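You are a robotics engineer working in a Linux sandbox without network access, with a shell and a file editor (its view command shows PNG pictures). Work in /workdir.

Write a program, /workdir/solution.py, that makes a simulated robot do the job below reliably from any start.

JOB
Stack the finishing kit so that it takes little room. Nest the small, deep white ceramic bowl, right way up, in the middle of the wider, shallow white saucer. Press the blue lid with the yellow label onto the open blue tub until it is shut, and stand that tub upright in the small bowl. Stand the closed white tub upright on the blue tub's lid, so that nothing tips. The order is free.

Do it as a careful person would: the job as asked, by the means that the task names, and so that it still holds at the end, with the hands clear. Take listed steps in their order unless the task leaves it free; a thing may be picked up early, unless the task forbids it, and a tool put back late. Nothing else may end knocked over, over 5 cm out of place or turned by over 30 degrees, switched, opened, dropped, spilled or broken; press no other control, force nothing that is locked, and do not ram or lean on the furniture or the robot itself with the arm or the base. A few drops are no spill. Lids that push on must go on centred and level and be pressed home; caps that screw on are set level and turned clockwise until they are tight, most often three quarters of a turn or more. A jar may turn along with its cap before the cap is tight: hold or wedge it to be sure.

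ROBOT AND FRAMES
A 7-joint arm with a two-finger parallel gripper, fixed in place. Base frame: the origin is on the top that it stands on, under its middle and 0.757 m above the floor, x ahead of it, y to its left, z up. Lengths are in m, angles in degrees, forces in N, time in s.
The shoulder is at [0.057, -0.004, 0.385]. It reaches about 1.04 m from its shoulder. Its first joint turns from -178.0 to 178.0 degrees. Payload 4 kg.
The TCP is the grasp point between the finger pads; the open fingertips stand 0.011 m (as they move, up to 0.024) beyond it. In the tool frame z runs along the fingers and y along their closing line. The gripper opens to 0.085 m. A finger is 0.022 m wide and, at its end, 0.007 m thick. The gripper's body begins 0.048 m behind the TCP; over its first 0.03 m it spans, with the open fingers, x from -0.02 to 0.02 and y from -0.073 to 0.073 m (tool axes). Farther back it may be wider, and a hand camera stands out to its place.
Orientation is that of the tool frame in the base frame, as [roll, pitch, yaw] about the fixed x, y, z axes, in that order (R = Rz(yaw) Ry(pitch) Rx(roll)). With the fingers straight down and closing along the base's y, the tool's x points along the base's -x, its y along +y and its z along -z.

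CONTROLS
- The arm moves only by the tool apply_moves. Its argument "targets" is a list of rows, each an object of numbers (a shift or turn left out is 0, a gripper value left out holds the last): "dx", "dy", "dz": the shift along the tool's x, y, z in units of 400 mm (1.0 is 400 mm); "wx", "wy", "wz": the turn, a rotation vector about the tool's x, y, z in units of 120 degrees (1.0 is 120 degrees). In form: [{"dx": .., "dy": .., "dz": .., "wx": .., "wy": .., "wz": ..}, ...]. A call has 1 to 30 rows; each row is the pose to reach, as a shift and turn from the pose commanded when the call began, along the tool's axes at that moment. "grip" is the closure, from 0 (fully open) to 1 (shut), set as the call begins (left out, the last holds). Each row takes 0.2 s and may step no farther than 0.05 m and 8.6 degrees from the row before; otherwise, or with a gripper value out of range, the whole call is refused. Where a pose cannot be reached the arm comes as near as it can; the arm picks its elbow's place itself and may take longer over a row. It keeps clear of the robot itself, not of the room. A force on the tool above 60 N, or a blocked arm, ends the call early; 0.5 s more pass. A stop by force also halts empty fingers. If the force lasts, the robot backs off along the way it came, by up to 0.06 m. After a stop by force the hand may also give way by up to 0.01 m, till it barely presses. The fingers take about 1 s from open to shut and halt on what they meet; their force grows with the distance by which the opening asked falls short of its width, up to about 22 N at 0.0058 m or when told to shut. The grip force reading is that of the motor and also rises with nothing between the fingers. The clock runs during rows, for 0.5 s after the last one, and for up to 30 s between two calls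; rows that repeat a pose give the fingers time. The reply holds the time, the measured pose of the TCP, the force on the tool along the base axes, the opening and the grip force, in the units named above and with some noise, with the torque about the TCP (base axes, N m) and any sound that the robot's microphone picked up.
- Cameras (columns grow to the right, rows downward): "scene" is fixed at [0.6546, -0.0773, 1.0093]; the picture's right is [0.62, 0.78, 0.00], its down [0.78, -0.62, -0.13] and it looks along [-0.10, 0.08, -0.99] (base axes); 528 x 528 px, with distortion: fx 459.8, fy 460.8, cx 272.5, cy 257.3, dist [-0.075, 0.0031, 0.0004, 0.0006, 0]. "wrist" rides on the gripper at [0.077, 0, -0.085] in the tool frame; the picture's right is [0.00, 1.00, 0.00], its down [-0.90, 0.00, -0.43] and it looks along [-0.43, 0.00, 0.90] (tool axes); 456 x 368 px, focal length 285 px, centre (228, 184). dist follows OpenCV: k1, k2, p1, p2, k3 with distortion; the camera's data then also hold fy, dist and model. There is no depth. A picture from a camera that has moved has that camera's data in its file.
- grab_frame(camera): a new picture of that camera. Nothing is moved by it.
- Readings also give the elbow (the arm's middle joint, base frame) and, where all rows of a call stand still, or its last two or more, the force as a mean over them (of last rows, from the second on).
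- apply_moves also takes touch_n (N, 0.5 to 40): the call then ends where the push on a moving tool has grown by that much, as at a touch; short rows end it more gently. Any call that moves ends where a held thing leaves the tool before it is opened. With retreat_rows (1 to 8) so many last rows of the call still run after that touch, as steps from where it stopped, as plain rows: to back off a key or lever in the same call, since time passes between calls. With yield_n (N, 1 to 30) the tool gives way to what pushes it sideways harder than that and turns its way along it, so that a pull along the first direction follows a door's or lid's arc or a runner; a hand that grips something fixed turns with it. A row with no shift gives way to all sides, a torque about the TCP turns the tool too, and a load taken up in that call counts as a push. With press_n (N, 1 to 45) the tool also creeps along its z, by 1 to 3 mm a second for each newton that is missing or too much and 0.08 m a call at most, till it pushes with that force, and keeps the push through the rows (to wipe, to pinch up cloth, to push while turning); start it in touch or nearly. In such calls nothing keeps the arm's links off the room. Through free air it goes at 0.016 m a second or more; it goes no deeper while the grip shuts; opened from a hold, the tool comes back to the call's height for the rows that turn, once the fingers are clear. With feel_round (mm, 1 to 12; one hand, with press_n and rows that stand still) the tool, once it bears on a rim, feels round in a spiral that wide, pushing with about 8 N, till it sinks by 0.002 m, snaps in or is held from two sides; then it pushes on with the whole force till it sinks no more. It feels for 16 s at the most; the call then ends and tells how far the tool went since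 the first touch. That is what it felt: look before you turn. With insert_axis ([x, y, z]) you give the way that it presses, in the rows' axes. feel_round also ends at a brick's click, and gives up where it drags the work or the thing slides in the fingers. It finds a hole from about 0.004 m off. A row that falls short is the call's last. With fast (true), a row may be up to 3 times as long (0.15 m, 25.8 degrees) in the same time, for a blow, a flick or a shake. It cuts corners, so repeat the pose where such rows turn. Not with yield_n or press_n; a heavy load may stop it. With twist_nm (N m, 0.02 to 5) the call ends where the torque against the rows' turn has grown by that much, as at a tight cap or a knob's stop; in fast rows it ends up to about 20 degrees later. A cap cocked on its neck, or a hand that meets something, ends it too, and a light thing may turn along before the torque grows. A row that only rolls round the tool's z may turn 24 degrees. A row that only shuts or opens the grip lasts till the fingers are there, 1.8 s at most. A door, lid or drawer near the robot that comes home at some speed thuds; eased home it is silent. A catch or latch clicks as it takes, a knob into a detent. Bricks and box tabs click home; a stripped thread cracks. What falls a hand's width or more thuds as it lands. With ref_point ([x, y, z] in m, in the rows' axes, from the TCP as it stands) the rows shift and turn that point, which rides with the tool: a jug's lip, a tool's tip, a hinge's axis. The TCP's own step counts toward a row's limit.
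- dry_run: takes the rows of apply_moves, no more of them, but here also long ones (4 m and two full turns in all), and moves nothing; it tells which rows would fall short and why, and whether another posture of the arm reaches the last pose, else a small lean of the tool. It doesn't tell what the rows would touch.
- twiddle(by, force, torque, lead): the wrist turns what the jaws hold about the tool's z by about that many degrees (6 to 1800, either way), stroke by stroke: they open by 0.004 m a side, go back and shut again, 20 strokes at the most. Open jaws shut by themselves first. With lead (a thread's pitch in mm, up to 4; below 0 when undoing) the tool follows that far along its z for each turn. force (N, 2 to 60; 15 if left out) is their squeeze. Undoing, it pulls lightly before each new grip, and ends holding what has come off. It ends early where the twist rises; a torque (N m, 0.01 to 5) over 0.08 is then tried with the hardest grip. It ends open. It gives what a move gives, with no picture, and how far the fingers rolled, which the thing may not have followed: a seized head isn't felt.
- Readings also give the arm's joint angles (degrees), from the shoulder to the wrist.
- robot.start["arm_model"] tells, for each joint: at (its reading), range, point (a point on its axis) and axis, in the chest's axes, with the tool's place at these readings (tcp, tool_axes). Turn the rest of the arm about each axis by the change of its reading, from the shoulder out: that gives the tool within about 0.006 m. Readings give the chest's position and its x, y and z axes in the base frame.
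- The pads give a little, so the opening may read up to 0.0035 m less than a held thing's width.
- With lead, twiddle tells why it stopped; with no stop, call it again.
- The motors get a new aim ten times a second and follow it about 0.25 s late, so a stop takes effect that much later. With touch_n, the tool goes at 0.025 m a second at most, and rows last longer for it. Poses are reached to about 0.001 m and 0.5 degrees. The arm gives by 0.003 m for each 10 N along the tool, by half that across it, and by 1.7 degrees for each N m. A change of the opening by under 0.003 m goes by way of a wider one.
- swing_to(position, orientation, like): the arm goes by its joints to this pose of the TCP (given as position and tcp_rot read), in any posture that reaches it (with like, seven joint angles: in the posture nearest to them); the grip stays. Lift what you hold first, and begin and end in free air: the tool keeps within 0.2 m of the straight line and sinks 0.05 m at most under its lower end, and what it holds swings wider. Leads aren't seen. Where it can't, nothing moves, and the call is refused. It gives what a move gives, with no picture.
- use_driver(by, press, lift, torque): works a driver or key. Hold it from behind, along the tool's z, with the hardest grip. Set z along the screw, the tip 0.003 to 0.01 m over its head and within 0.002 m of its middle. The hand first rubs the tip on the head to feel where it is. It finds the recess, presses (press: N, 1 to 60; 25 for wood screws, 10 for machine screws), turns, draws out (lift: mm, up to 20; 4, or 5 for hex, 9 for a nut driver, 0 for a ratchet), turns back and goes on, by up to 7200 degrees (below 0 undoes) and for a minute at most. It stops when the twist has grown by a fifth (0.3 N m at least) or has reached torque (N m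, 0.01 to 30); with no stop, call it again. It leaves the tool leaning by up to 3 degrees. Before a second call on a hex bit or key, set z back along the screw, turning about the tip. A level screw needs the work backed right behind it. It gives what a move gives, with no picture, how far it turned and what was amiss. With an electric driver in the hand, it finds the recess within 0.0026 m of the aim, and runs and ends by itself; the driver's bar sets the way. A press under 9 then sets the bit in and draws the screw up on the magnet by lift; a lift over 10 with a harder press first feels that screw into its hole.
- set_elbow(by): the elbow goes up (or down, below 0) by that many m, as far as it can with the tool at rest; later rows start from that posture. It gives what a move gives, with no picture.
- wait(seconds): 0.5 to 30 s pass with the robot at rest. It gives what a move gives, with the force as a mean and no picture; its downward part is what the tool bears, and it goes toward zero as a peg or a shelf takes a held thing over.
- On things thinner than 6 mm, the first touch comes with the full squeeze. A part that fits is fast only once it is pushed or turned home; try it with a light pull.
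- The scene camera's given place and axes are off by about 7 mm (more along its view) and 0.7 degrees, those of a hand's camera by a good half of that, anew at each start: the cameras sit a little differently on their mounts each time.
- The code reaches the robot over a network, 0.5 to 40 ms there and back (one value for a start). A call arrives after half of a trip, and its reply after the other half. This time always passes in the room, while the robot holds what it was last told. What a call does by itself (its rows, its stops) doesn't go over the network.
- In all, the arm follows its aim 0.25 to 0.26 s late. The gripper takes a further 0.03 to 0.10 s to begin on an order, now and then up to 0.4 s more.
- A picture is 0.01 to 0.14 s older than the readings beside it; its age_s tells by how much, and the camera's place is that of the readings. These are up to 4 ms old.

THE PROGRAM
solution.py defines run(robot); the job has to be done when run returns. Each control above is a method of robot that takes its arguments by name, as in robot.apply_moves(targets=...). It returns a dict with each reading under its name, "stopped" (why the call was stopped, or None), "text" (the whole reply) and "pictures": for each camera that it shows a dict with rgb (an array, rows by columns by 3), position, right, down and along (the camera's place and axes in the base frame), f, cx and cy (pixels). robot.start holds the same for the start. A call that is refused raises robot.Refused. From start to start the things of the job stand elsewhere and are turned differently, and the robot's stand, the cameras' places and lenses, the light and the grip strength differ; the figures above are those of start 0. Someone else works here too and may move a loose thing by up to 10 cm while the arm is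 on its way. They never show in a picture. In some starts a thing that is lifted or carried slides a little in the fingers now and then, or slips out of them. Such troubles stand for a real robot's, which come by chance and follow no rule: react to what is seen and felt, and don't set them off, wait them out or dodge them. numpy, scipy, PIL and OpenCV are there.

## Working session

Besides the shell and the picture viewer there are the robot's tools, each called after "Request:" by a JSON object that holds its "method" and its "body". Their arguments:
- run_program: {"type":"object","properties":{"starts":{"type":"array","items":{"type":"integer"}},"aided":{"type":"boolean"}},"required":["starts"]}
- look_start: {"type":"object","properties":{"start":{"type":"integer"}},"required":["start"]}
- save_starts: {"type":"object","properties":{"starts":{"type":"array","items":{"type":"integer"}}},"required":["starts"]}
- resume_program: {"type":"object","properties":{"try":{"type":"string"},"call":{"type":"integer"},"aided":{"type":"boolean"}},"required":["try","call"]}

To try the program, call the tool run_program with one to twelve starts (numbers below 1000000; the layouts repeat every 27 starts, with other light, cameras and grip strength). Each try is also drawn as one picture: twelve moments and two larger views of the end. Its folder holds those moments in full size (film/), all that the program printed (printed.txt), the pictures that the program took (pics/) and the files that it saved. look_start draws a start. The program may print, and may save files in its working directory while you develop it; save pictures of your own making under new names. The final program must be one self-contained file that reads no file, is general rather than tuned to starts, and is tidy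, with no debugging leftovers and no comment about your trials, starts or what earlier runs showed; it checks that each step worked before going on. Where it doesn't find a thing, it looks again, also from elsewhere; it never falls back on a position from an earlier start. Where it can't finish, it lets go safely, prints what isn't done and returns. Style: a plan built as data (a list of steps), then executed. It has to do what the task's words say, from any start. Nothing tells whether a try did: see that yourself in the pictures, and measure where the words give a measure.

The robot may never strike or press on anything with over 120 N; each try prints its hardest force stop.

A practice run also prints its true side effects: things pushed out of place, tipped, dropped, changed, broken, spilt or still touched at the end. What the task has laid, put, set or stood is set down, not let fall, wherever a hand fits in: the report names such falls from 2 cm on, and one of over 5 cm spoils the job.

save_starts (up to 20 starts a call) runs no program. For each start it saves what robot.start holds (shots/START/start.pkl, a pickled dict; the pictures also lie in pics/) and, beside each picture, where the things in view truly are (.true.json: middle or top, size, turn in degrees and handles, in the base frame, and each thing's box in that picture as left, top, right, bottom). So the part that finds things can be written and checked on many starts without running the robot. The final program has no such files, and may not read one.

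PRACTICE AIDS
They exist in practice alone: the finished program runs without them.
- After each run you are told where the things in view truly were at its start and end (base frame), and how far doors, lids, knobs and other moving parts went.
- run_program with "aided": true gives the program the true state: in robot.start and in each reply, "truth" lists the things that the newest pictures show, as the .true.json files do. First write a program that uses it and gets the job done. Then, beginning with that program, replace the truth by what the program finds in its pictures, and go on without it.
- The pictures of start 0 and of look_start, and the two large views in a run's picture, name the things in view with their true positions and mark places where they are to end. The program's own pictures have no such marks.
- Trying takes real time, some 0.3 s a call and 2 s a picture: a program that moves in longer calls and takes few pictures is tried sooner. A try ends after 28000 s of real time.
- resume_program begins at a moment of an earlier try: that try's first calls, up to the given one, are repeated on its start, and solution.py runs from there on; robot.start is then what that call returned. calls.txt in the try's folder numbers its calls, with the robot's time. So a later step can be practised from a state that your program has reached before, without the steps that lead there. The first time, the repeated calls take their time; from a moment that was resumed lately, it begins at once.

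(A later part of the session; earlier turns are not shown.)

```bash
cd /workdir && sed -n 520,930p core.py
```

```text
def texture(picture, grid):
    """The fine pattern that a picture shows at a grid of points, and where that is in clear view."""
    colours, clear = picture.sample(picture.project(grid))
    view = cv2.GaussianBlur(colours[..., 0], (0, 0), 0.7)
    pattern = 600 * (view - cv2.GaussianBlur(view, (0, 0), 2.5))
    return pattern * clear, cv2.erode(clear.astype(np.uint8), np.ones((9, 9))) > 0


def stereo_points(left, witness, right, level):
    """Points on whatever shows in two pictures taken side by side, as far as a third from off their line agrees."""
    base = right.camera.p - left.camera.p
    cell, width = left.grain(level), np.hypot(*base[:2])
    grid = left.level_grid(level, cell, heading_of(base))
    (view, clear), (other, other_clear) = texture(left, grid), texture(right, grid)
    padded = [(np.pad(v, ((0, 0), (112, 48))) + 128).clip(0, 255).astype(np.uint8)
              for v in (view, line_up(view, other, clear & other_clear))]
    matcher = cv2.StereoSGBM_create(-48, 160, 5, P1=300, P2=2000, disp12MaxDiff=1, preFilterCap=63, uniquenessRatio=20,
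                                    mode=cv2.STEREO_SGBM_MODE_HH)
    sixteenths = matcher.compute(*padded)[:, 112:-48]
    shifts = np.maximum(sixteenths / 16, -6) * cell
    points = grid + (shifts / (width + shifts))[..., None] * (left.camera.p - grid)
    third = texture(witness, points)[0]
    likeness = cv2.blur(2 * view * third, (7, 7)) / (cv2.blur(view ** 2 + third ** 2, (7, 7)) + 1)
    rows, columns = np.indices(view.shape)
    good = clear & other_clear & other_clear[rows, np.clip(columns - sixteenths // 16, 0, len(grid) - 1)]
    good &= (likeness > 0.4) | (points[..., 2] < level + 0.01)
    return points[cv2.filterSpeckles(np.where(good, sixteenths, -800), -800, 70, 16)[0] > -96]


class Bench:
    """The level of the bench's top, and a map of how high things stand above it."""
    CELL, SIZE = 0.005, 560

    def __init__(self):
        self.level = 0.0
        self.heights = np.zeros((self.SIZE, self.SIZE), np.float32)
        self.seen = np.zeros_like(self.heights)

    def cells(self, points):
        return tuple(np.clip(points[..., :2] / self.CELL + self.SIZE / 2, 0, self.SIZE - 1).astype(int).T)

    def disc(self, middle, radius):
        rows, columns = (np.indices(self.heights.shape) + 0.5 - self.SIZE / 2) * self.CELL
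        return np.hypot(rows - middle[0], columns - middle[1]) < radius

    def record(self, points):
        """Gives each cell that was well seen the height of its fourth highest point."""
        cells = np.ravel_multi_index(self.cells(points), self.heights.shape)
        order = np.lexsort((-points[:, 2], cells))
        cells, first, count = np.unique(cells[order], return_index=True, return_counts=True)
        self.heights.flat[cells[count >= 6]] = np.maximum(points[order[first[count >= 6] + 3], 2] - self.level, 0)
        self.seen.flat[cells[count >= 6]] = 1

    def unknown(self, points):
        """How much of the surroundings of some points has not been seen to be bench."""
        return 1 - float(np.mean(cv2.blur(self.seen, (15, 15))[self.cells(points)]))

    def take(self, part, pose):
        """Notes that a part no longer stands there."""
        disc = self.disc(part.middle(pose), part.radius + 0.012)
        self.heights[disc] = np.minimum(self.heights[disc], max(part.lowest(pose) - self.level, 0))

    def ground(self, margin, without=()):
        """The map with everything grown sideways by the margin, leaving out some (middle, radius) discs."""
        heights = self.heights.copy()
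        for middle, radius in without:
            heights[self.disc(middle, radius)] = 0
        size = 2 * round(margin / self.CELL) + 1
        return self.level + cv2.dilate(heights, cv2.getStructuringElement(cv2.MORPH_ELLIPSE, (size, size)))

    def gap(self, ground, points):
        """The least height of some points above a ground map."""
        return float(np.min(points[:, 2] - ground[self.cells(points)]))


# ---------------------------------------------------------------- the arm

UPPER_ARM, FOREARM, WRIST_TO_TCP = 0.4208, 0.3144, 0.3095
LEAST_SPAN, EASY_SPAN, FULL_SPAN = 0.27, 0.722, 0.7335  # from the shoulder to the wrist


class Arm:
    """Moves the tool and keeps track of the pose last commanded, from which all rows count."""

    def __init__(self, robot, bench):
        self.robot, self.bench, self.state = robot, bench, robot.start
        self.aim = self.pose
        self.snapped = False
        points = np.array(robot.start["arm_model"]["point"])
        chest = Pose(robot.start["chest position"], np.transpose(robot.start["chest axes"]))
        self.shoulder = chest.carry(np.array([points[0, 0], points[0, 1], points[1, 2]]))

    @property
    def pose(self):
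        return Pose(self.state["position"], turn("xyz", self.state["tcp_rot"]))

    @property
    def opening(self):
        return max(self.state["grip_width"], 0.0)

    @property
    def twisted(self):
        """Whether the elbow has wandered off to the side or the wrist has flipped."""
        angles = self.state["joint angles"]
        return abs(angles[2]) > 50 or angles[5] < 0

    def bearing(self, point):
        return heading_of(point - self.shoulder)

    def wrist(self, pose):
        """Where the wrist stands off the shoulder with the tool at that pose."""
        return pose.p - WRIST_TO_TCP * pose.R[:, 2] - self.shoulder

    def span(self, pose):
        return float(np.linalg.norm(self.wrist(pose)))

    def elbow(self, pose):
        """The same for the elbow, when it is as high as it can be."""
        span, outward = self.span(pose), unit(self.wrist(pose))
        along = min((UPPER_ARM ** 2 - FOREARM ** 2 + span ** 2) / (2 * span), UPPER_ARM)
        return along * outward + np.sqrt(UPPER_ARM ** 2 - along ** 2) * unit(UP - outward[2] * outward)

    def bend(self, pose):
        """By how much the wrist is then bent."""
        return np.degrees(np.arccos(np.clip(unit(self.wrist(pose) - self.elbow(pose)) @ pose.R[:, 2], -1, 1)))

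    def droop(self, pose):
        """How much more steeply than the forearm the tool then points down, as seen from the side."""
        outward = unit(self.wrist(pose) * [1, 1, 0])
        ways = np.array([self.wrist(pose) - self.elbow(pose), pose.R[:, 2]])
        forearm, tool = np.degrees(np.arctan2(ways @ outward, -ways[:, 2]))
        return forearm - tool

    def reaches(self, pose, limit=FULL_SPAN):
        """Whether the arm gets there with its elbow up and some room to spare in the wrist."""
        return LEAST_SPAN < self.span(pose) < limit and self.bend(pose) < 105

    def _send(self, poses, **options):
        rows = []
        for pose in poses:
            row = np.r_[self.aim.R.T @ (pose.p - self.aim.p) / 0.4, self.aim.twist_to(pose) / 120]
            rows.append(dict(zip(("dx", "dy", "dz", "wx", "wy", "wz"), row.tolist())))
        self.state = self.robot.apply_moves(targets=rows, **options)
        self.aim = poses[-1]
        self.snapped |= any(line.startswith("heard") and "snap" in line for line in self.state["text"].splitlines())

    def _halt(self):
        self.aim = self.pose
        raise Setback(f"a move ended early ({self.state['stopped'] or 'out of reach'})")

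    def follow(self, path, pace):
        """Runs along a chain of poses through free air, starting and ending softly; pace is the top step per row."""
        path = [self.aim] + path
        marks = np.cumsum([0] + [max(np.linalg.norm(b.p - a.p) / pace, np.linalg.norm(a.twist_to(b)) / 8, 1e-6)
                                 for a, b in zip(path, path[1:])])
        count = int(np.ceil(marks[-1] * np.pi / 2)) + 1
        shares = (1 - np.cos(np.pi * np.arange(1, count) / count)) / 2
        places = np.interp(shares * marks[-1], marks, np.arange(len(path)))
        poses = [path[int(place)].toward(path[int(place) + 1], place % 1) for place in places] + path[-1:] * 3
        # A wrist that passes through straight throws the elbow aside and down, so such moves go in short stages.
        bends = [self.bend(pose) for pose in poses]
        stage = 6 if min(bends) < 30 and np.ptp(bends) > 20 else 30
        for first in range(0, len(poses), stage):
            self._send(poses[first:first + stage])
            if self.state["stopped"] or np.linalg.norm(self.pose.p - self.aim.p) > 0.012:
                self._halt()
            sag = self.shoulder[2] + self.elbow(self.aim)[2] - self.state["elbow"][2]
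            if stage < 30 and sag > 0.05:
                self.state = self.robot.set_elbow(by=float(sag))
        # A stop leaves the commanded pose only roughly known, so the readings pull it in bit by bit.
        self.aim = self.aim.toward(self.pose, 1.0 if np.linalg.norm(self.pose.p - self.aim.p) > 0.005 else 0.2)

    def route(self, goal, bow, ground, body, least_lift=0.0):
        """A way to a pose, bowed sideways by that much, that keeps some points of the tool frame above a ground map."""
        start = self.aim
        length = max(np.linalg.norm(goal.p - start.p), 0.003 * np.linalg.norm(start.twist_to(goal)))
        shares = np.linspace(0, 1, 2 + int(length / 0.01))
        aside = bow * np.cross(UP, goal.p - start.p)
        line = [self.in_span(start.toward(goal, share).shifted(aside * np.sin(np.pi * share))) for share in shares]
        needs = np.array([max(-self.bench.gap(ground, pose.carry(body)), least_lift) for pose in line])
        needs[[0, -1]] = np.maximum(needs[[0, -1]], 0)
        lifts = np.max(needs - 0.8 * np.maximum(length * np.abs(shares[:, None] - shares) - 0.01, 0), axis=1)
        return [self.in_span(pose.shifted(lift * UP)) for pose, lift in zip(line, lifts)]

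    def _take(self, route, pace):
        if route[0].p[2] > self.aim.p[2] + 0.008:
            self.rise(route[0].p[2] - self.aim.p[2])
        self.follow(route, pace)

    def travel(self, goal, margin=0.03):
        """Takes the empty hand to a pose, or above it, keeping that far above what stands on the bench."""
        self._take(self.route(goal, 0, self.bench.ground(0.015) + margin, hand_points(self.opening)), 0.04)

    def carry(self, goal, margin, load):
        """The same with a load, given as points of the tool frame: it stays low and goes around tall things."""
        ground, body = self.bench.ground(0.015) + margin, np.vstack([hand_points(self.opening), load])
        routes = {bow: self.route(goal, bow, ground, body, -np.inf) for bow in (0, -0.15, 0.15, -0.3, 0.3, -0.45, 0.45)}

        def cost(bow):
            track = np.array([pose.carry(load.mean(axis=0)) for pose in routes[bow]])
            return track[:, 2].mean() + 0.03 * self.bench.unknown(track) + 0.01 * abs(bow)

        usable = [bow for bow in routes if bow == 0 or all(map(self.reaches, routes[bow]))]
        self._take(routes[min(usable, key=cost)], 0.025)

    def in_span(self, pose):
        """The pose, shifted toward the shoulder or away from it as far as the arm's span asks."""
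        inward = unit((self.shoulder - pose.p) * [1, 1, 0])
        for _ in range(4):
            span = self.span(pose)
            pose = pose.shifted(inward * (span - np.clip(span, LEAST_SPAN + 1e-3, FULL_SPAN - 1e-4)))
        return pose

    def rise(self, height, pace=0.015, axis=UP):
        self.follow([self.in_span(self.aim.shifted(height * share * axis)) for share in (0.25, 0.5, 1)], pace)

    def stand_by(self, bearing):
        """Goes up, then by the joints to that bearing, ending with the elbow up and the wrist in mid-range."""
        goal = Pose(self.shoulder * [1, 1, 0] + turn("z", bearing) @ [0.5, 0, 0.38], hand_axes(bearing, 35))
        self.rise(max(goal.p[2] - self.aim.p[2], 0), 0.035)
        angles = Rotation.from_matrix(goal.R).as_euler("xyz", degrees=True)
        try:
            self.state = self.robot.swing_to(position=goal.p.tolist(), orientation=angles.tolist(),
                                             like=[bearing, 30, 0, 90, 0, 50, 0])
            self.aim = self.pose
        except self.robot.Refused:
            self.travel(goal)

    def lower(self, depth, force, pace=0.0025, axis=UP):
        """Goes down an axis by at most that depth and tells whether it met that force on the way."""
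        start = self.aim
        count = int(np.clip(np.ceil(depth / pace), 1, 28))
        poses = [start.shifted(-axis * depth * (row + 1) / count) for row in range(count)]
        self._send(poses + poses[-1:] * 2, touch_n=force)
        if self.state["stopped"] and "held thing" in self.state["stopped"]:
            self._halt()
        if self.state["stopped"]:
            self.aim = start.shifted(axis * min((self.pose.p - start.p) @ axis, 0))
        return bool(self.state["stopped"])

    def grip(self, opening):
        if opening == 0 or abs(opening - self.opening) > 0.002:
            self._send([self.aim] * 5, grip=float(np.clip(1 - opening / FULL_OPENING, 0, 1)))
            if self.state["stopped"]:
                self.aim = self.pose


# ---------------------------------------------------------------- looking

# Views for calibrating the hand camera: distance, lean, tilt to the side, roll, the lid's place in the picture.
CALIBRATION_VIEWS = ((0.18, -9, 0, 0, (0.0, -0.3)), (0.19, 0, 0, -80, (0.4, -0.2)), (0.20, 9, -35, 0, (-0.4, -0.2)),
                     (0.18, 45, 0, 0, (0.0, 0.1)), (0.20, 9, 35, 0, (0.4, -0.2)), (0.19, 0, 0, 80, (-0.4, -0.2)),
                     (0.29, 21, 0, 0, (0.0, -0.06)))
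CALIBRATION_DROOP = 25  # with a straighter wrist, going from one view to the next would swing the elbow far aside
SURVEY_OFFSETS = ((0.0, 0.025, 0.0), (-0.02, 0.007, 0.0), (0.0, -0.025, 0.0))  # ahead, left, up
NEAR, FAR = 0.29, 0.42  # the distances from which to measure a part, and from which to search for it


class Lookout:
    """Finds the parts with the two cameras and remembers where each was last seen."""

    def __init__(self, robot, arm, bench):
        self.robot, self.arm, self.bench = robot, arm, bench
        self.mount, self.calibrated = np.zeros(6), False
        self.woods, self.views, self.places, self.handled = {}, [], {}, set()
        scene = self.develop("scene", robot.start)
        self.work_area = scene.level_grid(bench.level, 0.02).mean(axis=(0, 1))
        self.hints = {part: self.scene_spots(scene, part)[:1] for part in KIT}

    def develop(self, camera, reply):
        data = reply["pictures"][camera]
        wood = wood_colour(data["rgb"])
        self.woods[camera] = max(wood, self.woods.get(camera, wood), key=lambda found: found[1])
        return Picture(data, self.woods[camera][0], self.mount if camera == "wrist" else np.zeros(6))

    def picture(self, camera="wrist"):
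        picture = self.develop(camera, self.robot.grab_frame(camera=camera))
        if camera == "wrist":
            picture.hide_fingers(self.arm.pose, self.arm.opening)
        return picture

    def scene_spots(self, scene, part):
        """Where the scene camera may be showing a part, with a bias toward the work area, at which it is aimed."""
        found = candidates(scene, part, self.bench.level)
        return [foot for _, foot in sorted(found, key=lambda one: 0.6 * apart(one[1], self.work_area) - one[0])]

    def viewpoint(self, point, distance, lean=21, aside=0, roll=0, place=(0.0, -0.06), droop=-180):
        """A tool pose from which the hand camera sees a point, leaning as near to the given lean as reach allows."""
        seen_at = CAMERA.carry(distance * unit(np.r_[place, 1]))
        for degrees in sorted(range(-9, 66, 3), key=lambda other: abs(other - lean)):
            axes = hand_axes(self.arm.bearing(point), degrees) @ turn("x", aside) @ turn("z", roll)
            pose = Pose(point - axes @ seen_at, axes)
            if self.arm.reaches(pose, EASY_SPAN - 0.005) and self.arm.droop(pose) > droop:
                return pose
        return None

    def survey(self, point, distance):
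        """Takes three pictures above a point and maps what stands around it; tells whether it got there."""
        pose = self.viewpoint(point, distance)
        if pose is None:
            return False
        stops = [pose.shifted(turn("z", self.arm.bearing(point)) @ offset) for offset in SURVEY_OFFSETS]
        self.arm.travel(stops[0])
        if self.arm.twisted:
            self.arm.stand_by(self.arm.bearing(point))
            self.arm.travel(stops[0])
        self.arm.grip(FULL_OPENING)
        lift = (self.arm.aim.p[2] - pose.p[2]) * UP
        self.views = [self.picture()]
        for stop in stops[1:]:
            self.arm.follow([stop.shifted(lift)], 0.02)
            self.views.append(self.picture())
        self.bench.record(stereo_points(*self.views, self.bench.level))
        return True

    def spots(self, part):
        """Where to look for a part, the likeliest places first; only where it has been seen does the hand come near."""
        if part in self.places:
            last = self.places[part].p
            yield last, NEAR
        else:
            last = self.work_area
            yield from ((spot, FAR) for spot in self.hints[part])
        yield last, FAR
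        bearing = self.arm.bearing(last)
        self.arm.stand_by(bearing - 60 * np.sign(bearing + 1e-3))
        yield from ((spot, FAR) for spot in self.scene_spots(self.picture("scene"), part))
        yield from ((last * [1, 1, 0] + 0.25 * outward, FAR) for outward in AROUND[::12])

    def recognise(self, part, foot_height):
        """The pose of a part that shows in the last survey, be it upright, askew or toppled."""
        level, first = self.bench.level, self.views[0]
        floor = level - (0.008 if self.calibrated else 0.03)
        guesses = list(search(first, part, (foot_height, level)))
        upright = sight(self.views, part, guesses, floor, play=0.004, lean=1.5)
        if upright.support < 0.9 and part in self.handled:
            others = itertools.chain(*(tipped(part, guess) for guess in guesses[:2]),
                                     toppled(first, part, level) if part.skin else ())
            askew = sight(self.views, part, others, floor, play=0.01, lean=10)
            if askew.support > max(upright.support + 0.05, 0.7) and askew.pose.tilt > 5:
                if askew.pose.tilt < 160 or part.lowest(askew.pose) > level + 0.004:
                    return askew.pose
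                return measure(self.views, part, Pose([*askew.pose.p[:2], level + part.height], turn("x", 180))).pose
        if not upright.pose:
            return None
        x, y, z = upright.pose.p
        return measure(self.views, part, Pose([x, y, z if z > level + 0.003 else level])).pose

    def locate(self, part):
        """Finds a part, measures it from straight above and maps its surroundings."""
        for spot, distance in self.spots(part):
            for _ in range(3):
                pose = self.survey(spot + part.height * UP, distance) and self.recognise(part, spot[2])
                if not pose:
                    break
                if apart(pose.p, spot) < 0.05 and distance == NEAR:
                    self.places[part] = pose
                    return pose
                spot, distance = pose.p, NEAR
        raise Impasse(f"the {part.name} was not found")

    def find_again(self, pictures, part):
        """The pose of a part if it shows in some pictures, at the height at which it was last seen."""
        was = self.places[part]
        unsure = dict(play=0.002, lean=2) if was.tilt > 5 else {}
        pose = sight(pictures, part, itertools.chain([was], search(pictures[0], part, [was.p[2]])), **unsure).pose
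        self.places[part] = pose or was
        return pose

    def calibrate(self):
        """Finds how the hand camera sits on its mount, and the bench's level, by viewing the lid from several sides."""
        foot = self.locate(LID).p
        pictures, poses = [], []
        for view in CALIBRATION_VIEWS:
            viewpoint = self.viewpoint(foot + LID.height * UP, *view, CALIBRATION_DROOP)
            if viewpoint is None:
                continue
            self.arm.travel(viewpoint)
            picture = self.picture()
            pose = sight([picture], LID, search(picture, LID, [foot[2]]), play=0.01).pose
            if pose and apart(pose.p, foot) > 0.025:
                raise Setback("the lid moved while the camera was being calibrated")
            if pose:
                pictures.append(picture)
                poses.append(pose)
        if len(pictures) < 5:
            raise Setback("the lid was not seen from enough sides")
        mount, foot, worst_miss = fit_mount(pictures, LID, poses)
        if worst_miss > 0.7:
            raise Setback("the views of the lid disagree")
        self.mount, self.bench.level, self.places[LID], self.calibrated = mount, foot[2], Pose(foot), True


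# ---------------------------------------------------------------- picking and placing

HOVER = 0.035  # how far back along the fingers the hand stops for a first close look
CARRY = 0.012  # how high a held part passes over other things


@dataclass
class Load:
    """A part in the fingers."""
    part: Part
    grip: Grip
    origin: Pose  # where it was taken from
    held: Pose  # its frame in the tool's frame
    first_seen: Pose  # that frame as the camera saw it before the lift, to tell slides from the camera's own errors
    last_seen: Pose

    @property
    def now(self):
```

```bash
cd /workdir && sed -n 930,1275p core.py; cat src/dev.py
```

```text
    def now(self):
        return self.last_seen @ self.first_seen.inverse() @ self.held


def cheapest(choices, complaint):
    """What follows the cost in the least costly of some tuples."""
    cost, *choice = min(choices, key=lambda choice: choice[0], default=[np.inf])
    if cost == np.inf:
        raise Impasse(complaint)
    return choice


def stance(part, pose, heading):
    """The frame in which a part is gripped: its own, or, if it is toppled, an upright one with its lid as it lies."""
    if pose.tilt < TOPPLED:
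        return pose.headed(heading)
    to_lid = (part.height - 0.005) * UP
    return Pose(pose.carry(to_lid) - to_lid, turn("z", heading))


def stop_short(tool, heading):
    """The shift back from its seat at which a held part hides little of it; a leaning hand has to stay farther back."""
    return turn("z", heading) @ [-0.052 - 0.032 * (1 - tool.R[2, 2] ** 2), 0, 0]


class Handler:
    """Takes parts up and sets them down, looking before each move that depends on where a part is."""

    def __init__(self, arm, bench, lookout):
        self.arm, self.bench, self.lookout = arm, bench, lookout
        self.load = None
        self.bad_grips = []

    @property
    def holding(self):
        return self.load is not None and self.arm.opening > self.load.grip.width - 0.003

    def cost(self, pose, heading, grounds, body):
        """How ill a pose of the hand suits the arm and the room around it; infinite if it is out of reach."""
        arm, back = self.arm, stop_short(pose, heading) + 0.03 * UP
        swing = abs((heading - arm.bearing(pose.p) + 180) % 360 - 180)
        if swing > 150 or not all(arm.reaches(pose.shifted(shift)) for shift in (0, back, 0.02 * UP)):
            return np.inf
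        points = pose.carry(body)
        tight, loose = (np.clip(-self.bench.gap(ground, points) - 0.002, 0, 0.03) for ground in grounds)
        strain = max(arm.span(pose) - EASY_SPAN, 0)
        tried = sum(apart(pose.p, bad.p) < 0.02 and pose.R[:, 1] @ bad.R[:, 1] > 0.9 for bad in self.bad_grips)
        return 600 * tight + 100 * loose + 150 * strain + 3 * tried + swing / 100

    def best_heading(self, tool, frame, grounds, body):
        """The least (cost, heading) of holding a part with the tool posed so in that frame, turned to the heading."""
        headings = self.arm.bearing(frame.p) + np.arange(-70, 71, 10)
        return min((self.cost(frame.headed(heading) @ tool, heading, grounds, body), heading) for heading in headings)

    def grounds(self, point):
        """Ground maps with a tight and a loose margin, without the parts that stand at that point."""
        discs = [(part.middle(pose), part.radius + 0.010) for part, pose in self.lookout.places.items()]
        return [self.bench.ground(margin, [disc for disc in discs if apart(disc[0], point) < 0.02])
                for margin in (0.005, 0.02)]

    def choose_grip(self, step, source, seat):
        """The tool's pose in the part's frame and the heading at the source that suit both ends of the move best."""
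        body, grounds = hand_points(step.grip.wide), (self.grounds(source.p), self.grounds(seat.p))
        choices = []
        for lean in range(0, 68, 3):
            for tool in step.grip.poses(step.part, lean):
                here, there = (self.best_heading(tool, *end, body) for end in zip((source, seat), grounds))
                choices.append((here[0] + there[0] + lean / 40, tool, here[1]))
        return cheapest(choices, f"the {step.part.name} or its place is out of reach")

    def relook(self, part, slack):
        """Checks that a part is still within slack of its place, notes where exactly, and gives the picture."""
        was, picture = self.lookout.places[part], self.lookout.picture()
        too_low = picture.camera.p[2] < part.middle(was)[2] + 0.035
        pose = was if too_low else self.lookout.find_again([picture], part)
        if not pose or apart(pose.p, was.p) > slack:
            raise Setback(f"the {part.name} is not where it was")
        return picture

    def pick(self, part, grip, tool, heading):
        """Takes a part up, with the tool posed so in the part's stance at that heading."""
        arm, places = self.arm, self.lookout.places

        def grip_pose(above):
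            return stance(part, places[part], heading) @ Pose(above * UP) @ tool

        arm.grip(grip.wide)
        arm.travel(grip_pose(0.02).shifted(HOVER * (0.3 * UP - grip_pose(0).R[:, 2])), margin=0.02)
        self.relook(part, 0.01)
        self.bad_grips.append(grip_pose(0))  # until it has proved good
        self.lookout.handled.add(part)
        arm.follow([grip_pose(grip.depth + 0.012)], 0.012)
        self.relook(part, 0.003)
        axis = stance(part, places[part], heading).R[:, 2]
        touched = arm.lower((arm.aim.p - grip_pose(0).p) @ axis, 3, axis=axis)
        if touched and (arm.pose.p - grip_pose(0).p) @ axis > 0.002:
            raise Setback(f"the fingers met something on the way down to the {part.name}")
        self.relook(part, 0.003)
        arm.grip(0)
        if abs(arm.opening - grip.width) > 0.003:
            raise Setback(f"the fingers did not close on the {part.name}")
        self.load = self.inspect_grip(part, grip, heading)
        self.bad_grips.pop()
        self.bench.take(part, self.load.origin)
        arm.rise(CARRY, 0.006)

    def inspect_grip(self, part, grip, heading):
        """Measures how a part sits between the fingers that have just closed on it."""
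        picture, to_tool = self.relook(part, 0.008), self.arm.pose.inverse()
        origin = self.lookout.places[part]
        if origin.tilt < TOPPLED:
            origin = origin.headed(heading)
        seen = to_tool @ measure([picture], part, origin, **grip.slippage).pose
        return Load(part, grip, origin, to_tool @ origin, seen, seen)

    def carry(self, goal):
        """Takes the held part to a pose, or above it if something is in the way."""
        load = self.load
        self.arm.carry(goal @ load.now.inverse(), max(CARRY, load.grip.depth), load.now.carry(load.part.hull))

    def peek(self, onto):
        """Measures in one picture how the held part sits in the fingers, and gives the pose of what it goes onto."""
        load, picture = self.load, self.lookout.picture()
        expected = self.arm.pose @ load.last_seen
        slid = [expected.shifted(-slide * UP) for slide in np.arange(0, load.grip.depth + 0.003, 0.003)]
        askew = [pose.nudged([slide, 0, 0, 0, 0, 0]) for pose in slid for slide in (-0.004, 0.004)]
        seen = (sight([picture], load.part, slid, **load.grip.slippage).pose
                or sight([picture], load.part, askew, drift=0.002, play=0.004, lean=6, blur=0).pose)
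        if not seen:
            raise Setback(f"the {load.part.name} has shifted in the fingers")
        load.last_seen = self.arm.pose.inverse() @ seen
        picture.hide(seen.carry(1.05 * load.part.hull))
        return self.lookout.find_again([picture], onto)

    def place(self, step):
        """Takes the held part to what it goes onto, looks at both, seats it and lets go."""
        for _ in range(6):
            target = self.lookout.places[step.onto].p
            cost, heading = self.best_heading(self.load.now.inverse(), Pose(target + step.seat * UP),
                                              self.grounds(target), hand_points(step.grip.wide))
            if cost == np.inf:
                raise Setback(f"the {step.onto.name} is out of reach with this grip")
            axes, back = turn("z", heading), stop_short(self.load.now.inverse(), heading)
            self.carry(Pose(target + back + (step.onto.height + CARRY) * UP, axes))
            seen = self.peek(step.onto)
            if not seen or apart(seen.p, target) > 0.02:
                raise Setback(f"the {step.onto.name} is not where it was")
            if apart(seen.p, target) < 0.004 and self.seat(step, Pose(seen.p + step.seat * UP, axes)):
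                self.let_go()
                return
        raise Setback(f"the {step.part.name} would not go into place")

    def seat(self, step, goal):
        """Lowers the held part onto its seat and presses it if need be; lifts it clear again unless it goes home."""
        arm, final = self.arm, goal @ self.load.now.inverse()
        above = max((arm.aim @ self.load.now).p[2] - goal.p[2], step.onto.height + 0.008 - step.seat)
        arm.follow([final.shifted(above * UP)], 0.015)
        home = arm.lower(above + step.slack + 0.001, 2) and abs(arm.pose.p[2] - final.p[2]) < step.slack
        for force in step.press:
            if home and not arm.snapped:
                arm.lower(force * 0.0015, force, 0.001)
        if (home and not step.press) or (step.press and arm.snapped):
            return True
        arm.rise(final.p[2] + above - arm.aim.p[2], 0.008)
        return False

    def transfer(self, step):
        """Carries a step out, from the places at which its two parts were last seen."""
        places = self.lookout.places
        seat = Pose(places[step.onto].p + step.seat * UP)
        self.pick(step.part, step.grip, *self.choose_grip(step, places[step.part], seat))
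        self.place(step)

    def free_spot(self, part):
        """The nearest place to a part where the bench has been seen to be clear of everything else."""
        bench, places = self.bench, self.lookout.places
        middle = np.r_[part.middle(places[part])[:2], bench.level]
        ground = bench.ground(0.045, [(middle, part.radius + 0.012)])

        def cost(spot):
            crowded = any(apart(spot, places[other].p) < other.radius + 0.05 for other in places if other is not part)
            return crowded - 30 * bench.gap(ground, spot[None]) + bench.unknown(spot[None]) + apart(spot, middle)

        return min((middle + far * way for far in np.arange(0, 0.17, 0.02) for way in AROUND[::4]), key=cost)

    def rightings(self, part, grip, spot):
        """Each way to grip a toppled part and turn it upright, or by 110 degrees: (cost, tool, heading, end pose)."""
        lying, body = self.lookout.places[part], hand_points(grip.wide)
        grounds = self.grounds(part.middle(lying)), self.grounds(spot.p)
        for heading in heading_of(lying.R[:, 2]) + np.arange(0, 360, 30 if lying.tilt > 175 else 180):
            start = stance(part, lying, heading)
            for sense in (1, -1) if lying.tilt > 175 else (np.sign(start.R[:, 0] @ lying.R[:, 2]),):
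                angle = sense * min(lying.tilt, 110)
                end = Pose(0 * UP, turn("y", -angle) @ start.R.T @ lying.R)
                end = end.shifted(-part.lowest(end) * UP)
                for lean in range(-42, 63, 4):
                    tool = grip.poses(part, lean)[0]
                    here = self.cost(start @ tool, heading, grounds[0], body) + abs(lean) / 40
                    if here < np.inf and -53 < lean + angle < 69:
                        there, facing = self.best_heading(end @ lying.inverse() @ start @ tool, spot, grounds[1], body)
                        yield here + there, tool, heading, facing, spot.headed(facing) @ end

    def right(self, part, grip):
        """Sets a toppled part down on a free spot, upright or so that it tips that way or onto its side."""
        lying = self.lookout.places[part]
        on_its_side = 60 < lying.tilt < 120 and part.lowest(lying) < self.bench.level + 0.006
        grip = replace(grip, depth=0.018 if on_its_side else 0.0085)
        choices = self.rightings(part, grip, Pose(self.free_spot(part)))
        tool, heading, facing, end = cheapest(choices, f"the toppled {part.name} is out of reach")
        self.pick(part, grip, tool, heading)
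        self.carry(Pose(end.p + (CARRY + part.radius) * UP, turn("z", facing - heading) @ lying.R))
        self.carry(end.shifted(CARRY * UP))
        self.set_down()

    def set_down(self):
        """Lowers the held part until it touches, and lets go."""
        self.arm.lower(self.load.part.lowest(self.arm.aim @ self.load.now) - self.bench.level + 0.01, 2)
        self.let_go()

    def let_go(self):
        """Opens the fingers a little and draws them up along the walls that they held."""
        load, self.load = self.load, None
        self.lookout.places[load.part] = Pose((self.arm.pose @ load.now).p)
        self.arm.grip(load.grip.width + 0.007)
        closing = self.arm.aim.R[:, 1]
        self.arm.rise(0.06, 0.01, unit(UP - closing[2] * closing))

    def clear_hand(self):
        """Puts back whatever is still held, or notes where it was lost, and leaves the hand open and clear."""
        arm, load = self.arm, self.load
        if self.holding:
            with contextlib.suppress(Setback):
                self.carry(load.origin.shifted(CARRY * UP))
        if self.holding:
            self.set_down()
            return
        if load:
            self.load = None
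            self.lookout.places[load.part] = Pose([*(arm.pose @ load.now).p[:2], self.bench.level])
        arm.grip(min(arm.opening + 0.012, FULL_OPENING))
        arm.rise(0.06, 0.01)


# ---------------------------------------------------------------- the plan

@dataclass(frozen=True)
class Step:
    """One part goes onto another."""
    task: str
    part: Part
    grip: Grip
    onto: Part
    seat: float  # how far its foot ends above the foot of that other part
    height: float  # and how far above the bench
    within: Part = None  # the part in whose middle it must show afterwards
    leeway: float = 0.004  # how far off that middle it may be
    slack: float = 0.005  # how far off its seat the first touch may come
    press: tuple = ()  # the forces to try in turn until it snaps home
    makes: Part = None  # what the two parts are from then on


PLAN = [
    Step("nest the small bowl in the saucer", BOWL, Grip(0.013, 0.013, 0.0045, 0.022, rim=0.0405, slope=13.5, sway=3),
         onto=SAUCER, seat=0.008, height=0.008, within=SAUCER),
    Step("press the lid onto the blue tub", LID, Grip(0.0085, 0.010, 0.048, 0.058),
         onto=OPEN_TUB, seat=0.0165, height=0.015, slack=0.0028, press=(18, 28), makes=SHUT_TUB),
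    Step("stand the blue tub in the bowl", SHUT_TUB, Grip(0.009, 0.010, 0.048, 0.058),
         onto=BOWL, seat=0.008, height=0.016, within=BOWL),
    Step("stand the white tub on the blue tub", WHITE_TUB, Grip(0.018, 0.010, 0.048, 0.058),
         onto=SHUT_TUB, seat=0.025, height=0.041, within=BOWL, leeway=0.006),
]
MOST_ATTEMPTS = 26


class Job:
    """Works through a plan, checking each step by sight before it goes on."""

    def __init__(self, robot, plan):
        self.bench = Bench()
        self.arm = Arm(robot, self.bench)
        self.lookout = Lookout(robot, self.arm, self.bench)
        self.handler = Handler(self.arm, self.bench, self.lookout)
        self.plan, self.pending = plan, list(plan)

    def is_done(self, step):
        pose = self.lookout.locate(step.part)
        if abs(pose.p[2] - self.bench.level - step.height) > 0.004 or pose.tilt > 5:
            return False
        self.lookout.places[step.part] = Pose([*pose.p[:2], self.bench.level + step.height])
        if step.makes:
            return self.arm.snapped
        around = step.within in self.lookout.places and self.lookout.find_again(self.lookout.views, step.within)
        return bool(around) and apart(pose.p, around.p) < step.leeway

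    def advance(self):
        """Strikes the next step off if it is done, goes back if what it builds on is amiss, and else carries it out."""
        step, places = self.pending[0], self.lookout.places
        if self.is_done(step):
            self.pending.pop(0)
            if step.makes:
                places[step.makes] = Pose(places.pop(step.part).p - step.height * UP)
            return
        pose = places[step.part]
        if pose.tilt > TOPPLED:
            self.handler.right(step.part, step.grip)
            return
        covered = (step.onto in places and pose.p[2] > self.bench.level + 0.003
                   and apart(pose.p, places[step.onto].p) < step.part.radius + step.onto.radius)
        if not covered:
            base = next((earlier for earlier in self.plan if earlier.part is step.onto), None)
            if base is None:
                self.lookout.locate(step.onto)
            elif not self.is_done(base):
                self.pending.insert(0, base)
                return
        self.handler.transfer(step)

    def work(self):
        self.arm.stand_by(self.arm.bearing(self.lookout.work_area))
        upset = False
        for _ in range(MOST_ATTEMPTS):
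            try:
                if upset:
                    self.handler.clear_hand()
                upset = False
                if not self.lookout.calibrated:
                    self.lookout.calibrate()
                self.advance()
            except (Setback, self.arm.robot.Refused) as setback:
                print(f"Trying again: {setback}.")
                upset = True
            if not self.pending:
                return
        raise Impasse("too many attempts have failed")


def run(robot):
    job = Job(robot, PLAN)
    try:
        job.work()
    except Exception as reason:  # whatever ends the work, the hand still has to let go safely
        print(f"Giving up: {reason}.")
        with contextlib.suppress(Setback, robot.Refused):
            job.handler.clear_hand()
    for step in job.pending:
        print(f"Not done: {step.task}.")


import pickle as _pk, time as _time, traceback as _tb, builtins as _bi, sys as _sys
NAMES={'small bowl':('dip dish',.015),'saucer':('trinket dish',.012),'open blue tub':('flux tub',.0105),'blue lid':('flux tub lid',.005),'shut blue tub':('flux tub lid',.020),'white tub':('wax tub lid',.026)}
class Spy:
    """development wrapper: logs calls and keeps pictures with the truth"""
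    def __init__(s, robot):
        s._r=robot; s.start=robot.start; s.Refused=robot.Refused; s.last=robot.start; s.n=0; s.truth={}
        s.f=open('log.pkl','wb'); _pk.dump(('start',robot.start,robot.start),s.f); s.calls=open('trace.txt','w')
    def __getattr__(s, name):
        fn=getattr(s._r,name)
        def call(**k):
            x=fn(**k); s.n+=1
            if name=='grab_frame':
                f=_sys._getframe(2); tag=f.f_code.co_name; part=f.f_locals.get('part') or f.f_locals.get('onto') or f.f_back.f_locals.get('part')
                tag+=' '+(part.name if part else '')
                _pk.dump((f'{s.n} {tag}',x,s.last),s.f); s.f.flush(); s.truth={t['name']:t for t in x.get('truth',[])}
                _bi.print(s.n,'pic',k['camera'],tag,file=s.calls)
            elif 'position' in x:
                s.last=x
                extra=[l[:110] for l in x['text'].split('\n') if l.split(':')[0] not in ('clock','position','tcp_rot','wrist_force','ft_torque','grip_width','finger_force','joint angles','elbow','chest position','chest axes','mean force') and 'joints allow' not in l]
                _bi.print(s.n,name[:5],'t%.1f'%x['clock'],x['position'],'F',x['wrist_force'],'w',x['grip_width'],{a:round(b,2) for a,b in k.items() if a in('grip','touch_n','press_n')} or '','q',[int(q) for q in x['joint angles']],'elb',np.round(x['elbow'],2).tolist(),extra or '',file=s.calls)
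            s.calls.flush()
            return x
        return call
_run=run
def run(robot):
    spy=Spy(robot); out=open('out.txt','w'); G=globals()
    def log(*a):
        for f in (out,spy.calls): _bi.print('   #',spy.n,*a,file=f,flush=True)
    def mm(v): return np.round(np.asarray(v)*1000,1).tolist()
    def off(part,pose):
        t=spy.truth.get(NAMES[part.name][0])
        return f"err {mm(pose.p+pose.R[:,2]*NAMES[part.name][1]-t['centre'])} tt {t['tilt']}" if t else ''
    def wrap(owner,name,after):
        fn=owner[name] if isinstance(owner,dict) else getattr(owner,name)
        def w(*a,**k):
            r=fn(*a,**k); after(r,*a,**k); return r
        owner.__setitem__(name,w) if isinstance(owner,dict) else setattr(owner,name,w)
    ms=[]
    wrap(G,'measure',lambda r,*a,**k: ms.append(r))
    def a_sight(r,pics,part,*a,**k):
        r=r.pose
        log(_sys._getframe(3).f_code.co_name,_sys._getframe(2).f_code.co_name,part.name,*((mm(r.p),'tilt %.1f'%r.tilt,off(part,r)) if r else ['NONE']),[(round(float(m.support),2),round(float(m.in_view),2)) for m in ms]); ms.clear()
    wrap(G,'sight',a_sight)
    wrap(G,'fit_mount',lambda r,*a: (log('MOUNT',mm(r[0][:3]),np.degrees(r[0][3:]).round(2),'foot',mm(r[1]),off(LID,Pose(r[1])),'miss %.2f'%r[2]),_pk.dump(r,open('mount.pkl','wb'))))
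    def a_grip(r,h,step,source,seat):
        log('GRIP',step.part.name,'lean %.0f'%np.degrees(np.arctan2(r[0].R[0,2],np.hypot(*r[0].R[1:,2]))),'swing %.0f'%(r[1]-h.arm.bearing(source.p)),[np.round(h.best_heading(r[0],f,h.grounds(f.p),hand_points(step.grip.wide)),2).tolist() for f in (source,seat)])
        np.savez_compressed('map%d.npz'%spy.n,h=h.bench.heights)
    wrap(Handler,'choose_grip',a_grip)
    wrap(G,'cheapest',lambda r,ch,c: len(r)>2 and log('RIGHT from %.0f lean %.0f heading %.0f end %.0f'%(_sys._getframe(2).f_locals['lying'].tilt,np.degrees(np.arcsin(r[0].R[0,2])),r[1],r[2]),'tilt %.0f'%r[3].tilt,mm(r[3].p)))
    wrap(Handler,'peek',lambda r,h,onto: log('held',mm(h.load.now.p-h.load.held.p),'turned',h.load.held.twist_to(h.load.now).round(1),off(h.load.part,h.arm.pose@h.load.now)))
    def a_lower(r,arm,*a,**k):
        f=_sys._getframe(2).f_locals
        if 'final' in f: log('LOWER',r,a,'off seat',mm(arm.pose.p-f['final'].p),'snap',arm.snapped)
    wrap(Arm,'lower',a_lower)
    errs=[]
    wrap(Arm,'_take',lambda r,arm,route,pace: pace<.03 and log('CARRY z',mm([p.p[2] for p in route[::3]]),'bend',mm(np.cross(unit(route[-1].p-route[0].p+1e-9),route[len(route)//2].p-route[0].p)[2])))
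    wrap(Arm,'follow',lambda r,arm,path,pace: errs.append(np.r_[arm.pose.p-path[-1].p,np.linalg.norm(arm.pose.twist_to(path[-1]))/1000]))
    wrap(Job,'is_done',lambda r,j,step: log('DONE?',step.task,r))
    if STRESS:
        import zlib; rng=np.random.default_rng(zlib.crc32(robot.start['pictures']['scene']['rgb'].tobytes())); dropped=set(); take=Arm._take
        def t2(arm,route,pace):
            f=_sys._getframe(2).f_locals
            if pace<.03 and _sys._getframe(3).f_code.co_name=='place' and f['load'].part not in dropped:
                load=f['load']; dropped.add(load.part)
                if rng.random()<STRESS:
                    share=rng.uniform(-.07,.04); end=route[-1]; fw=(end@load.now).R[:,0]
                    cut=route[:max(2,len(route)+int(share*100))] if share<0 else route+[end.shifted(fw*share)]
                    take(arm,cut,pace); log('STRESS drop',load.part.name,'%.3f'%share,mm((arm.pose@load.now).p)); arm.grip(load.grip.width+.006); arm.grip(0); raise Setback('stress drop')
            take(arm,route,pace)
        Arm._take=t2
    G['print']=lambda *a:(log('PRINT',*a),_bi.print(*a))
    t=_time.process_time()
    try: _run(spy)
    except Exception: log(_tb.format_exc()); raise
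    log('move errors mean',mm(np.mean(errs,0)),'std',mm(np.std(errs,0)),'cpu %.0f'%(_time.process_time()-t),'clock',spy.last['clock']); np.save('errs.npy',errs)
STRESS=0
```

```bash
cd /workdir && cat t38.py; echo ------; cat t39.py; echo -----; cat show.py; echo ----; cat rep.sh; ls runs | tail -40; grep GRIP runs/029*/out.txt
```

```text
import pickle,numpy as np
from core import *
st=pickle.load(open('shots/0/start.pkl','rb'))
class R: start=st
j=Job(R,PLAN); arm=j.arm
def droop(pose):
    out=unit(arm.wrist(pose)*[1,1,0]); f=arm.wrist(pose)-arm.elbow(pose); t=pose.R[:,2]
    return np.degrees(np.arctan2(f@out,-f[2])-np.arctan2(t@out,-t[2]))
def vp(point,distance,lean,aside,roll,place,least=25):
    seen_at = CAMERA.carry(distance * unit(np.r_[place, 1]))
    for d in sorted(range(-15,66,3),key=lambda o:abs(o-lean)):
        axes=hand_axes(arm.bearing(point),d)@turn('x',aside)@turn('z',roll); pose=Pose(point-axes@seen_at,axes)
        if arm.reaches(pose,EASY_SPAN-.005) and droop(pose)>least: pose.lean=d; return pose
def proj(cam,P,f=285): l=cam.inverse().carry(P); return (l[:,:2]/l[:,2:]*f).ravel()
ring=np.vstack([.0175*AROUND[::6]+.0094*UP,.0233*AROUND[::6]+.008*UP])
def quality(poses,foot):
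    n=len(poses)
    def f(v):
        o=[]
        for i,p in enumerate(poses):
            e=v[9+8*i:17+8*i]; cam=(p.nudged(e[:6])@CAMERA).nudged(v[:6])
            px=proj(cam,ring+foot+v[6:9]).reshape(2,-1,2); c=px.mean(1,keepdims=True); r=px-c
            o.append((px+r/np.linalg.norm(r,axis=2,keepdims=True)*e[6:,None,None]).ravel())
        return np.concatenate(o)
    N=9+8*n; J=np.array([(f(np.eye(N)[k]*1e-6)-f(np.zeros(N)))/1e-6 for k in range(N)]).T
    est=list(range(9))+[9+8*i+k for i in range(n) for k in (6,7)]
    A=J[:,est]; prior=np.diag(1/np.r_[[.004,.004,.006,.007,.007,.007],[1e3]*3,[.3]*(2*n)]**2)
    G=np.linalg.solve(A.T@A+prior,A.T)
    sig=np.r_[np.zeros(9),np.tile([.0003]*3+[.001]*3+[.2,.2],n)]
    C=G@(J*sig**2)@J.T@G.T+.1**2*G@G.T
    # error of a point at the TCP as seen through the fitted mount, and of the foot
    q=CAMERA.inverse().carry(np.array([0,0,.015])); B=np.zeros((3,len(est))); B[:,:3]=np.eye(3); B[:,3:6]=-np.cross(np.eye(3),q).T*-1
    return np.sqrt(np.diag(B@C@B.T))*1e3,np.sqrt(np.diag(C))[3:6]*57.3,np.sqrt(np.diag(C))[6:9]*1e3
SETS={'A':((0.18,-9,0,0,(0,-.3)),(0.21,0,0,-75,(.4,-.2)),(0.22,10,-35,0,(-.4,-.2)),(0.21,50,0,0,(0,0)),(0.22,10,35,0,(.4,-.2)),(0.21,0,0,75,(-.4,-.2)),(0.29,21,0,0,(0,-.06))),
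'B':((0.18,-9,0,0,(0,-.3)),(0.21,0,-30,-60,(.4,-.2)),(0.22,10,-35,0,(-.4,-.2)),(0.21,50,0,0,(0,0)),(0.22,10,35,0,(.4,-.2)),(0.21,0,30,60,(-.4,-.2)),(0.29,21,0,0,(0,-.06))),
'C':((0.18,-9,0,0,(0,-.3)),(0.21,0,30,-60,(.4,-.2)),(0.22,10,35,0,(-.4,-.2)),(0.21,50,0,0,(0,0)),(0.22,10,-35,0,(.4,-.2)),(0.21,0,-30,60,(-.4,-.2)),(0.29,21,0,0,(0,-.06))),
'D':((0.18,-9,0,0,(0,-.3)),(0.19,0,0,-80,(.4,-.2)),(0.19,10,-35,0,(-.4,-.2)),(0.17,50,0,0,(0,0.1)),(0.19,10,35,0,(.4,-.2)),(0.19,0,0,80,(-.4,-.2)),(0.29,21,0,0,(0,-.06)))}
np.set_printoptions(precision=2,suppress=True,linewidth=200)
for r in (.55,.637,.684,.79,.88):
    foot=arm.shoulder*[1,1,0]+[r,0,0]; print('r',r)
    P=[p for p in (j.lookout.viewpoint(foot+.01*UP,*v) for v in CALIBRATION_VIEWS) if p]; print('  old',*quality(P,foot))
    for k,S in SETS.items():
        P=[p for p in (vp(foot+.01*UP,*v) for v in S) if p]
        print('  ',k,' ',*quality(P,foot),[p.lean for p in P],'low %.3f'%min(p.carry(hand_points(.085))[:,2].min() for p in P),'wrist z %.2f'%min(arm.wrist(p)[2]+.385 for p in P))
------
import numpy as np,cv2,glob,sys
from show import sheet
ims=[]
for r in sys.argv[1:]:
    f=sorted(glob.glob(f'runs/{r}/map*.npz'),key=lambda f:int(f.split('map')[1][:-4]))[-1]
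    h=np.load(f)['h'][280+40:280+240,280-150:280+150][::-1,::-1]
    im=cv2.applyColorMap((np.clip(h/.1,0,1)**.6*255).astype(np.uint8),cv2.COLORMAP_TURBO)[...,::-1]
    im=cv2.resize(im,None,fx=2.4,fy=2.4,interpolation=cv2.INTER_NEAREST); cv2.putText(im,r,(5,15),0,.5,(255,255,255),1); ims.append(im)
sheet(ims,2,'v/a.png')
-----
import pickle,sys,numpy as np,cv2
from PIL import Image
def sheet(ims,cols,out,scale=1):
    ims=[cv2.resize(i,None,fx=scale,fy=scale,interpolation=cv2.INTER_AREA if scale<1 else cv2.INTER_CUBIC) for i in ims]
    h=max(i.shape[0] for i in ims);w=max(i.shape[1] for i in ims)
    S=np.zeros((h*((len(ims)+cols-1)//cols),w*cols,3),np.uint8)
    for k,i in enumerate(ims): S[h*(k//cols):h*(k//cols)+i.shape[0],w*(k%cols):w*(k%cols)+i.shape[1]]=i
    Image.fromarray(S).save(out)
def load(run):
    L=[]
    with open(run+'/log.pkl','rb') as f:
        while True:
            try: L.append(pickle.load(f))
            except EOFError: return L
if __name__=='__main__':
    L=load(sys.argv[1]); names=sys.argv[2:]; ims=[]; seen=set()
    for n,x,last in L[1:]:
        tag=n.split(' ',1)[1]
        if (tag in names and tag not in seen) or n.split(' ')[0] in names:
            seen.add(tag)
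            i=list(x['pictures'].values())[0]['rgb'].copy(); cv2.putText(i,n,(5,15),0,.5,(255,0,0),1); ims.append(i)
    sheet(ims,min(3,len(ims)),'v/a.png')
----
for r in "$@"; do echo "== $r"; grep -E "MOUNT|RIGHT|STRESS|GRIP|PRINT|LOWER|Trace|Error|move errors|CARRY|held" runs/$r/out.txt | sed 's/np.float64//g; s/   # //; s/(\(0\.[0-9][0-9][0-9]\)[0-9]*)/\1/; s/\.[0-9],/,/g' | cut -c1-${W:-130}; done
019_start186
019_start187
020_start216
020_start218
020_start219
020_start220
020_start223
020_start225
024_start220
024_start38
024_start69
024_start71
024_start72
024_start75
024_start80
024_start93
025_start221
025_start227
025_start228
025_start231
025_start232
025_start233
025_start234
025_start235
025_start237
025_start239
025_start242
025_start247
026_start242
027_start242
028_start218
028_start221
028_start223
028_start225
028_start231
028_start242
029_start218
029_start223
029_start242
029_start69
runs/029_start218/out.txt:   # 61 GRIP small bowl lean 33 swing 10 [[0.07, 52.01], [0.03, 15.37]]
runs/029_start218/out.txt:   # 115 GRIP blue lid lean 0 swing 70 [[0.95, 103.15], [0.0, 38.42]]
runs/029_start218/out.txt:   # 161 GRIP shut blue tub lean 6 swing 70 [[0.7, 108.34], [0.0, 15.48]]
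runs/029_start218/out.txt:   # 203 GRIP white tub lean 33 swing -70 [[1.88, -63.68], [0.0, 15.47]]
runs/029_start223/out.txt:   # 60 GRIP small bowl lean 27 swing 10 [[0.07, 49.4], [0.07, 27.24]]
runs/029_start223/out.txt:   # 109 GRIP blue lid lean 0 swing 0 [[0.0, 32.93], [0.0, 53.03]]
runs/029_start223/out.txt:   # 151 GRIP shut blue tub lean 30 swing 0 [[0.0, 53.05], [0.0, 17.32]]
runs/029_start223/out.txt:   # 201 GRIP white tub lean 33 swing 20 [[3.95, 26.15], [0.0, 17.38]]
runs/029_start242/out.txt:   # 61 GRIP small bowl lean 33 swing -10 [[0.07, 26.45], [0.03, 19.27]]
runs/029_start242/out.txt:   # 110 GRIP blue lid lean 0 swing 0 [[0.0, 33.05], [0.0, 55.64]]
runs/029_start242/out.txt:   # 152 GRIP shut blue tub lean 24 swing -20 [[0.22, 35.66], [0.0, 19.28]]
runs/029_start242/out.txt:   # 202 GRIP white tub lean 24 swing -70 [[1.12, -63.82], [0.0, 19.3]]
runs/029_start69/out.txt:   # 53 GRIP small bowl lean 42 swing 30 [[0.33, 21.04], [0.03, -23.88]]
runs/029_start69/out.txt:   # 93 GRIP small bowl lean 21 swing 0 [[0.31, -14.68], [0.03, -29.63]]
runs/029_start69/out.txt:   # 139 GRIP blue lid lean 0 swing 0 [[0.0, -23.79], [0.0, -0.91]]
runs/029_start69/out.txt:   # 180 GRIP shut blue tub lean 0 swing 0 [[0.0, -0.92], [0.05, -29.63]]
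runs/029_start69/out.txt:   # 222 GRIP white tub lean 42 swing 20 [[7.55, -29.7], [0.0, -29.64]]
```

```bash
cd /workdir && for r in 029_start69 029_start223 029_start218 029_start242; do grep -n "pic wrist survey" runs/$r/trace.txt | tail -12 | cut -c1-50 | tr '\n' ';'; echo; grep "white tub" runs/$r/out.txt | head -4 | cut -c1-170; done
```

```text
280:206 pic wrist survey white tub;282:208 pic wrist survey white tub;284:210 pic wrist survey white tub;287:212 pic wrist survey white tub;289:214 pic wrist survey white tub;291:216 pic wrist survey white tub;295:218 pic wrist survey shut blue tub;297:220 pic wrist survey shut blue tub;299:222 pic wrist survey shut blue tub;338:248 pic wrist survey white tub;340:250 pic wrist survey white tub;342:252 pic wrist survey white tub;
   # 210 locate recognise white tub [551.0, -579.2, -1.2] tilt 0.4 err [0.1, 1.0, 1.8] tt 0 [(1.0, 1.0)]
   # 216 locate recognise white tub [551.2, -579.4, -1.9] tilt 0.3 err [0.3, 0.7, 1.1] tt 0 [(1.0, 1.0), (1.0, 1.0)]
   # 216 DONE? stand the white tub on the blue tub False
   # 222 GRIP white tub lean 42 swing 20 [[7.55, -29.7], [0.0, -29.64]]
248:185 pic wrist survey white tub;250:187 pic wrist survey white tub;252:189 pic wrist survey white tub;255:191 pic wrist survey white tub;257:193 pic wrist survey white tub;259:195 pic wrist survey white tub;263:197 pic wrist survey shut blue tub;265:199 pic wrist survey shut blue tub;267:201 pic wrist survey shut blue tub;301:222 pic wrist survey white tub;303:224 pic wrist survey white tub;305:226 pic wrist survey white tub;
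   # 189 locate recognise white tub [800.4, 80.1, -1.7] tilt 0.0 err [0.4, 0.1, 1.3] tt 0 [(1.0, 1.0)]
   # 195 locate recognise white tub [800.7, 79.7, -2.2] tilt 0.3 err [0.8, -0.1, 0.8] tt 0 [(1.0, 1.0), (1.0, 1.0)]
   # 195 DONE? stand the white tub on the blue tub False
   # 201 GRIP white tub lean 33 swing 20 [[3.95, 26.15], [0.0, 17.38]]
265:187 pic wrist survey white tub;267:189 pic wrist survey white tub;269:191 pic wrist survey white tub;272:193 pic wrist survey white tub;274:195 pic wrist survey white tub;276:197 pic wrist survey white tub;280:199 pic wrist survey shut blue tub;282:201 pic wrist survey shut blue tub;284:203 pic wrist survey shut blue tub;321:227 pic wrist survey white tub;323:229 pic wrist survey white tub;325:231 pic wrist survey white tub;
   # 191 locate recognise white tub [798.6, 82.0, -1.4] tilt 0.4 err [-1.5, 2.2, 1.6] tt 0 [(1.0, 1.0)]
   # 197 locate recognise white tub [798.9, 81.9, -3.0] tilt 0.1 err [-1.0, 1.9, -0.0] tt 0 [(1.0, 1.0), (1.0, 1.0)]
   # 197 DONE? stand the white tub on the blue tub False
   # 203 GRIP white tub lean 33 swing -70 [[1.88, -63.68], [0.0, 15.47]]
249:186 pic wrist survey white tub;251:188 pic wrist survey white tub;253:190 pic wrist survey white tub;256:192 pic wrist survey white tub;258:194 pic wrist survey white tub;260:196 pic wrist survey white tub;264:198 pic wrist survey shut blue tub;266:200 pic wrist survey shut blue tub;268:202 pic wrist survey shut blue tub;304:225 pic wrist survey white tub;306:227 pic wrist survey white tub;308:229 pic wrist survey white tub;
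   # 190 locate recognise white tub [798.8, 80.6, -2.5] tilt 0.0 err [-1.2, 0.6, 0.5] tt 0 [(1.0, 1.0)]
   # 196 locate recognise white tub [798.7, 80.1, -3.2] tilt 0.3 err [-1.3, 0.2, -0.2] tt 0 [(1.0, 1.0), (1.0, 1.0)]
   # 196 DONE? stand the white tub on the blue tub False
   # 202 GRIP white tub lean 24 swing -70 [[1.12, -63.82], [0.0, 19.3]]
```

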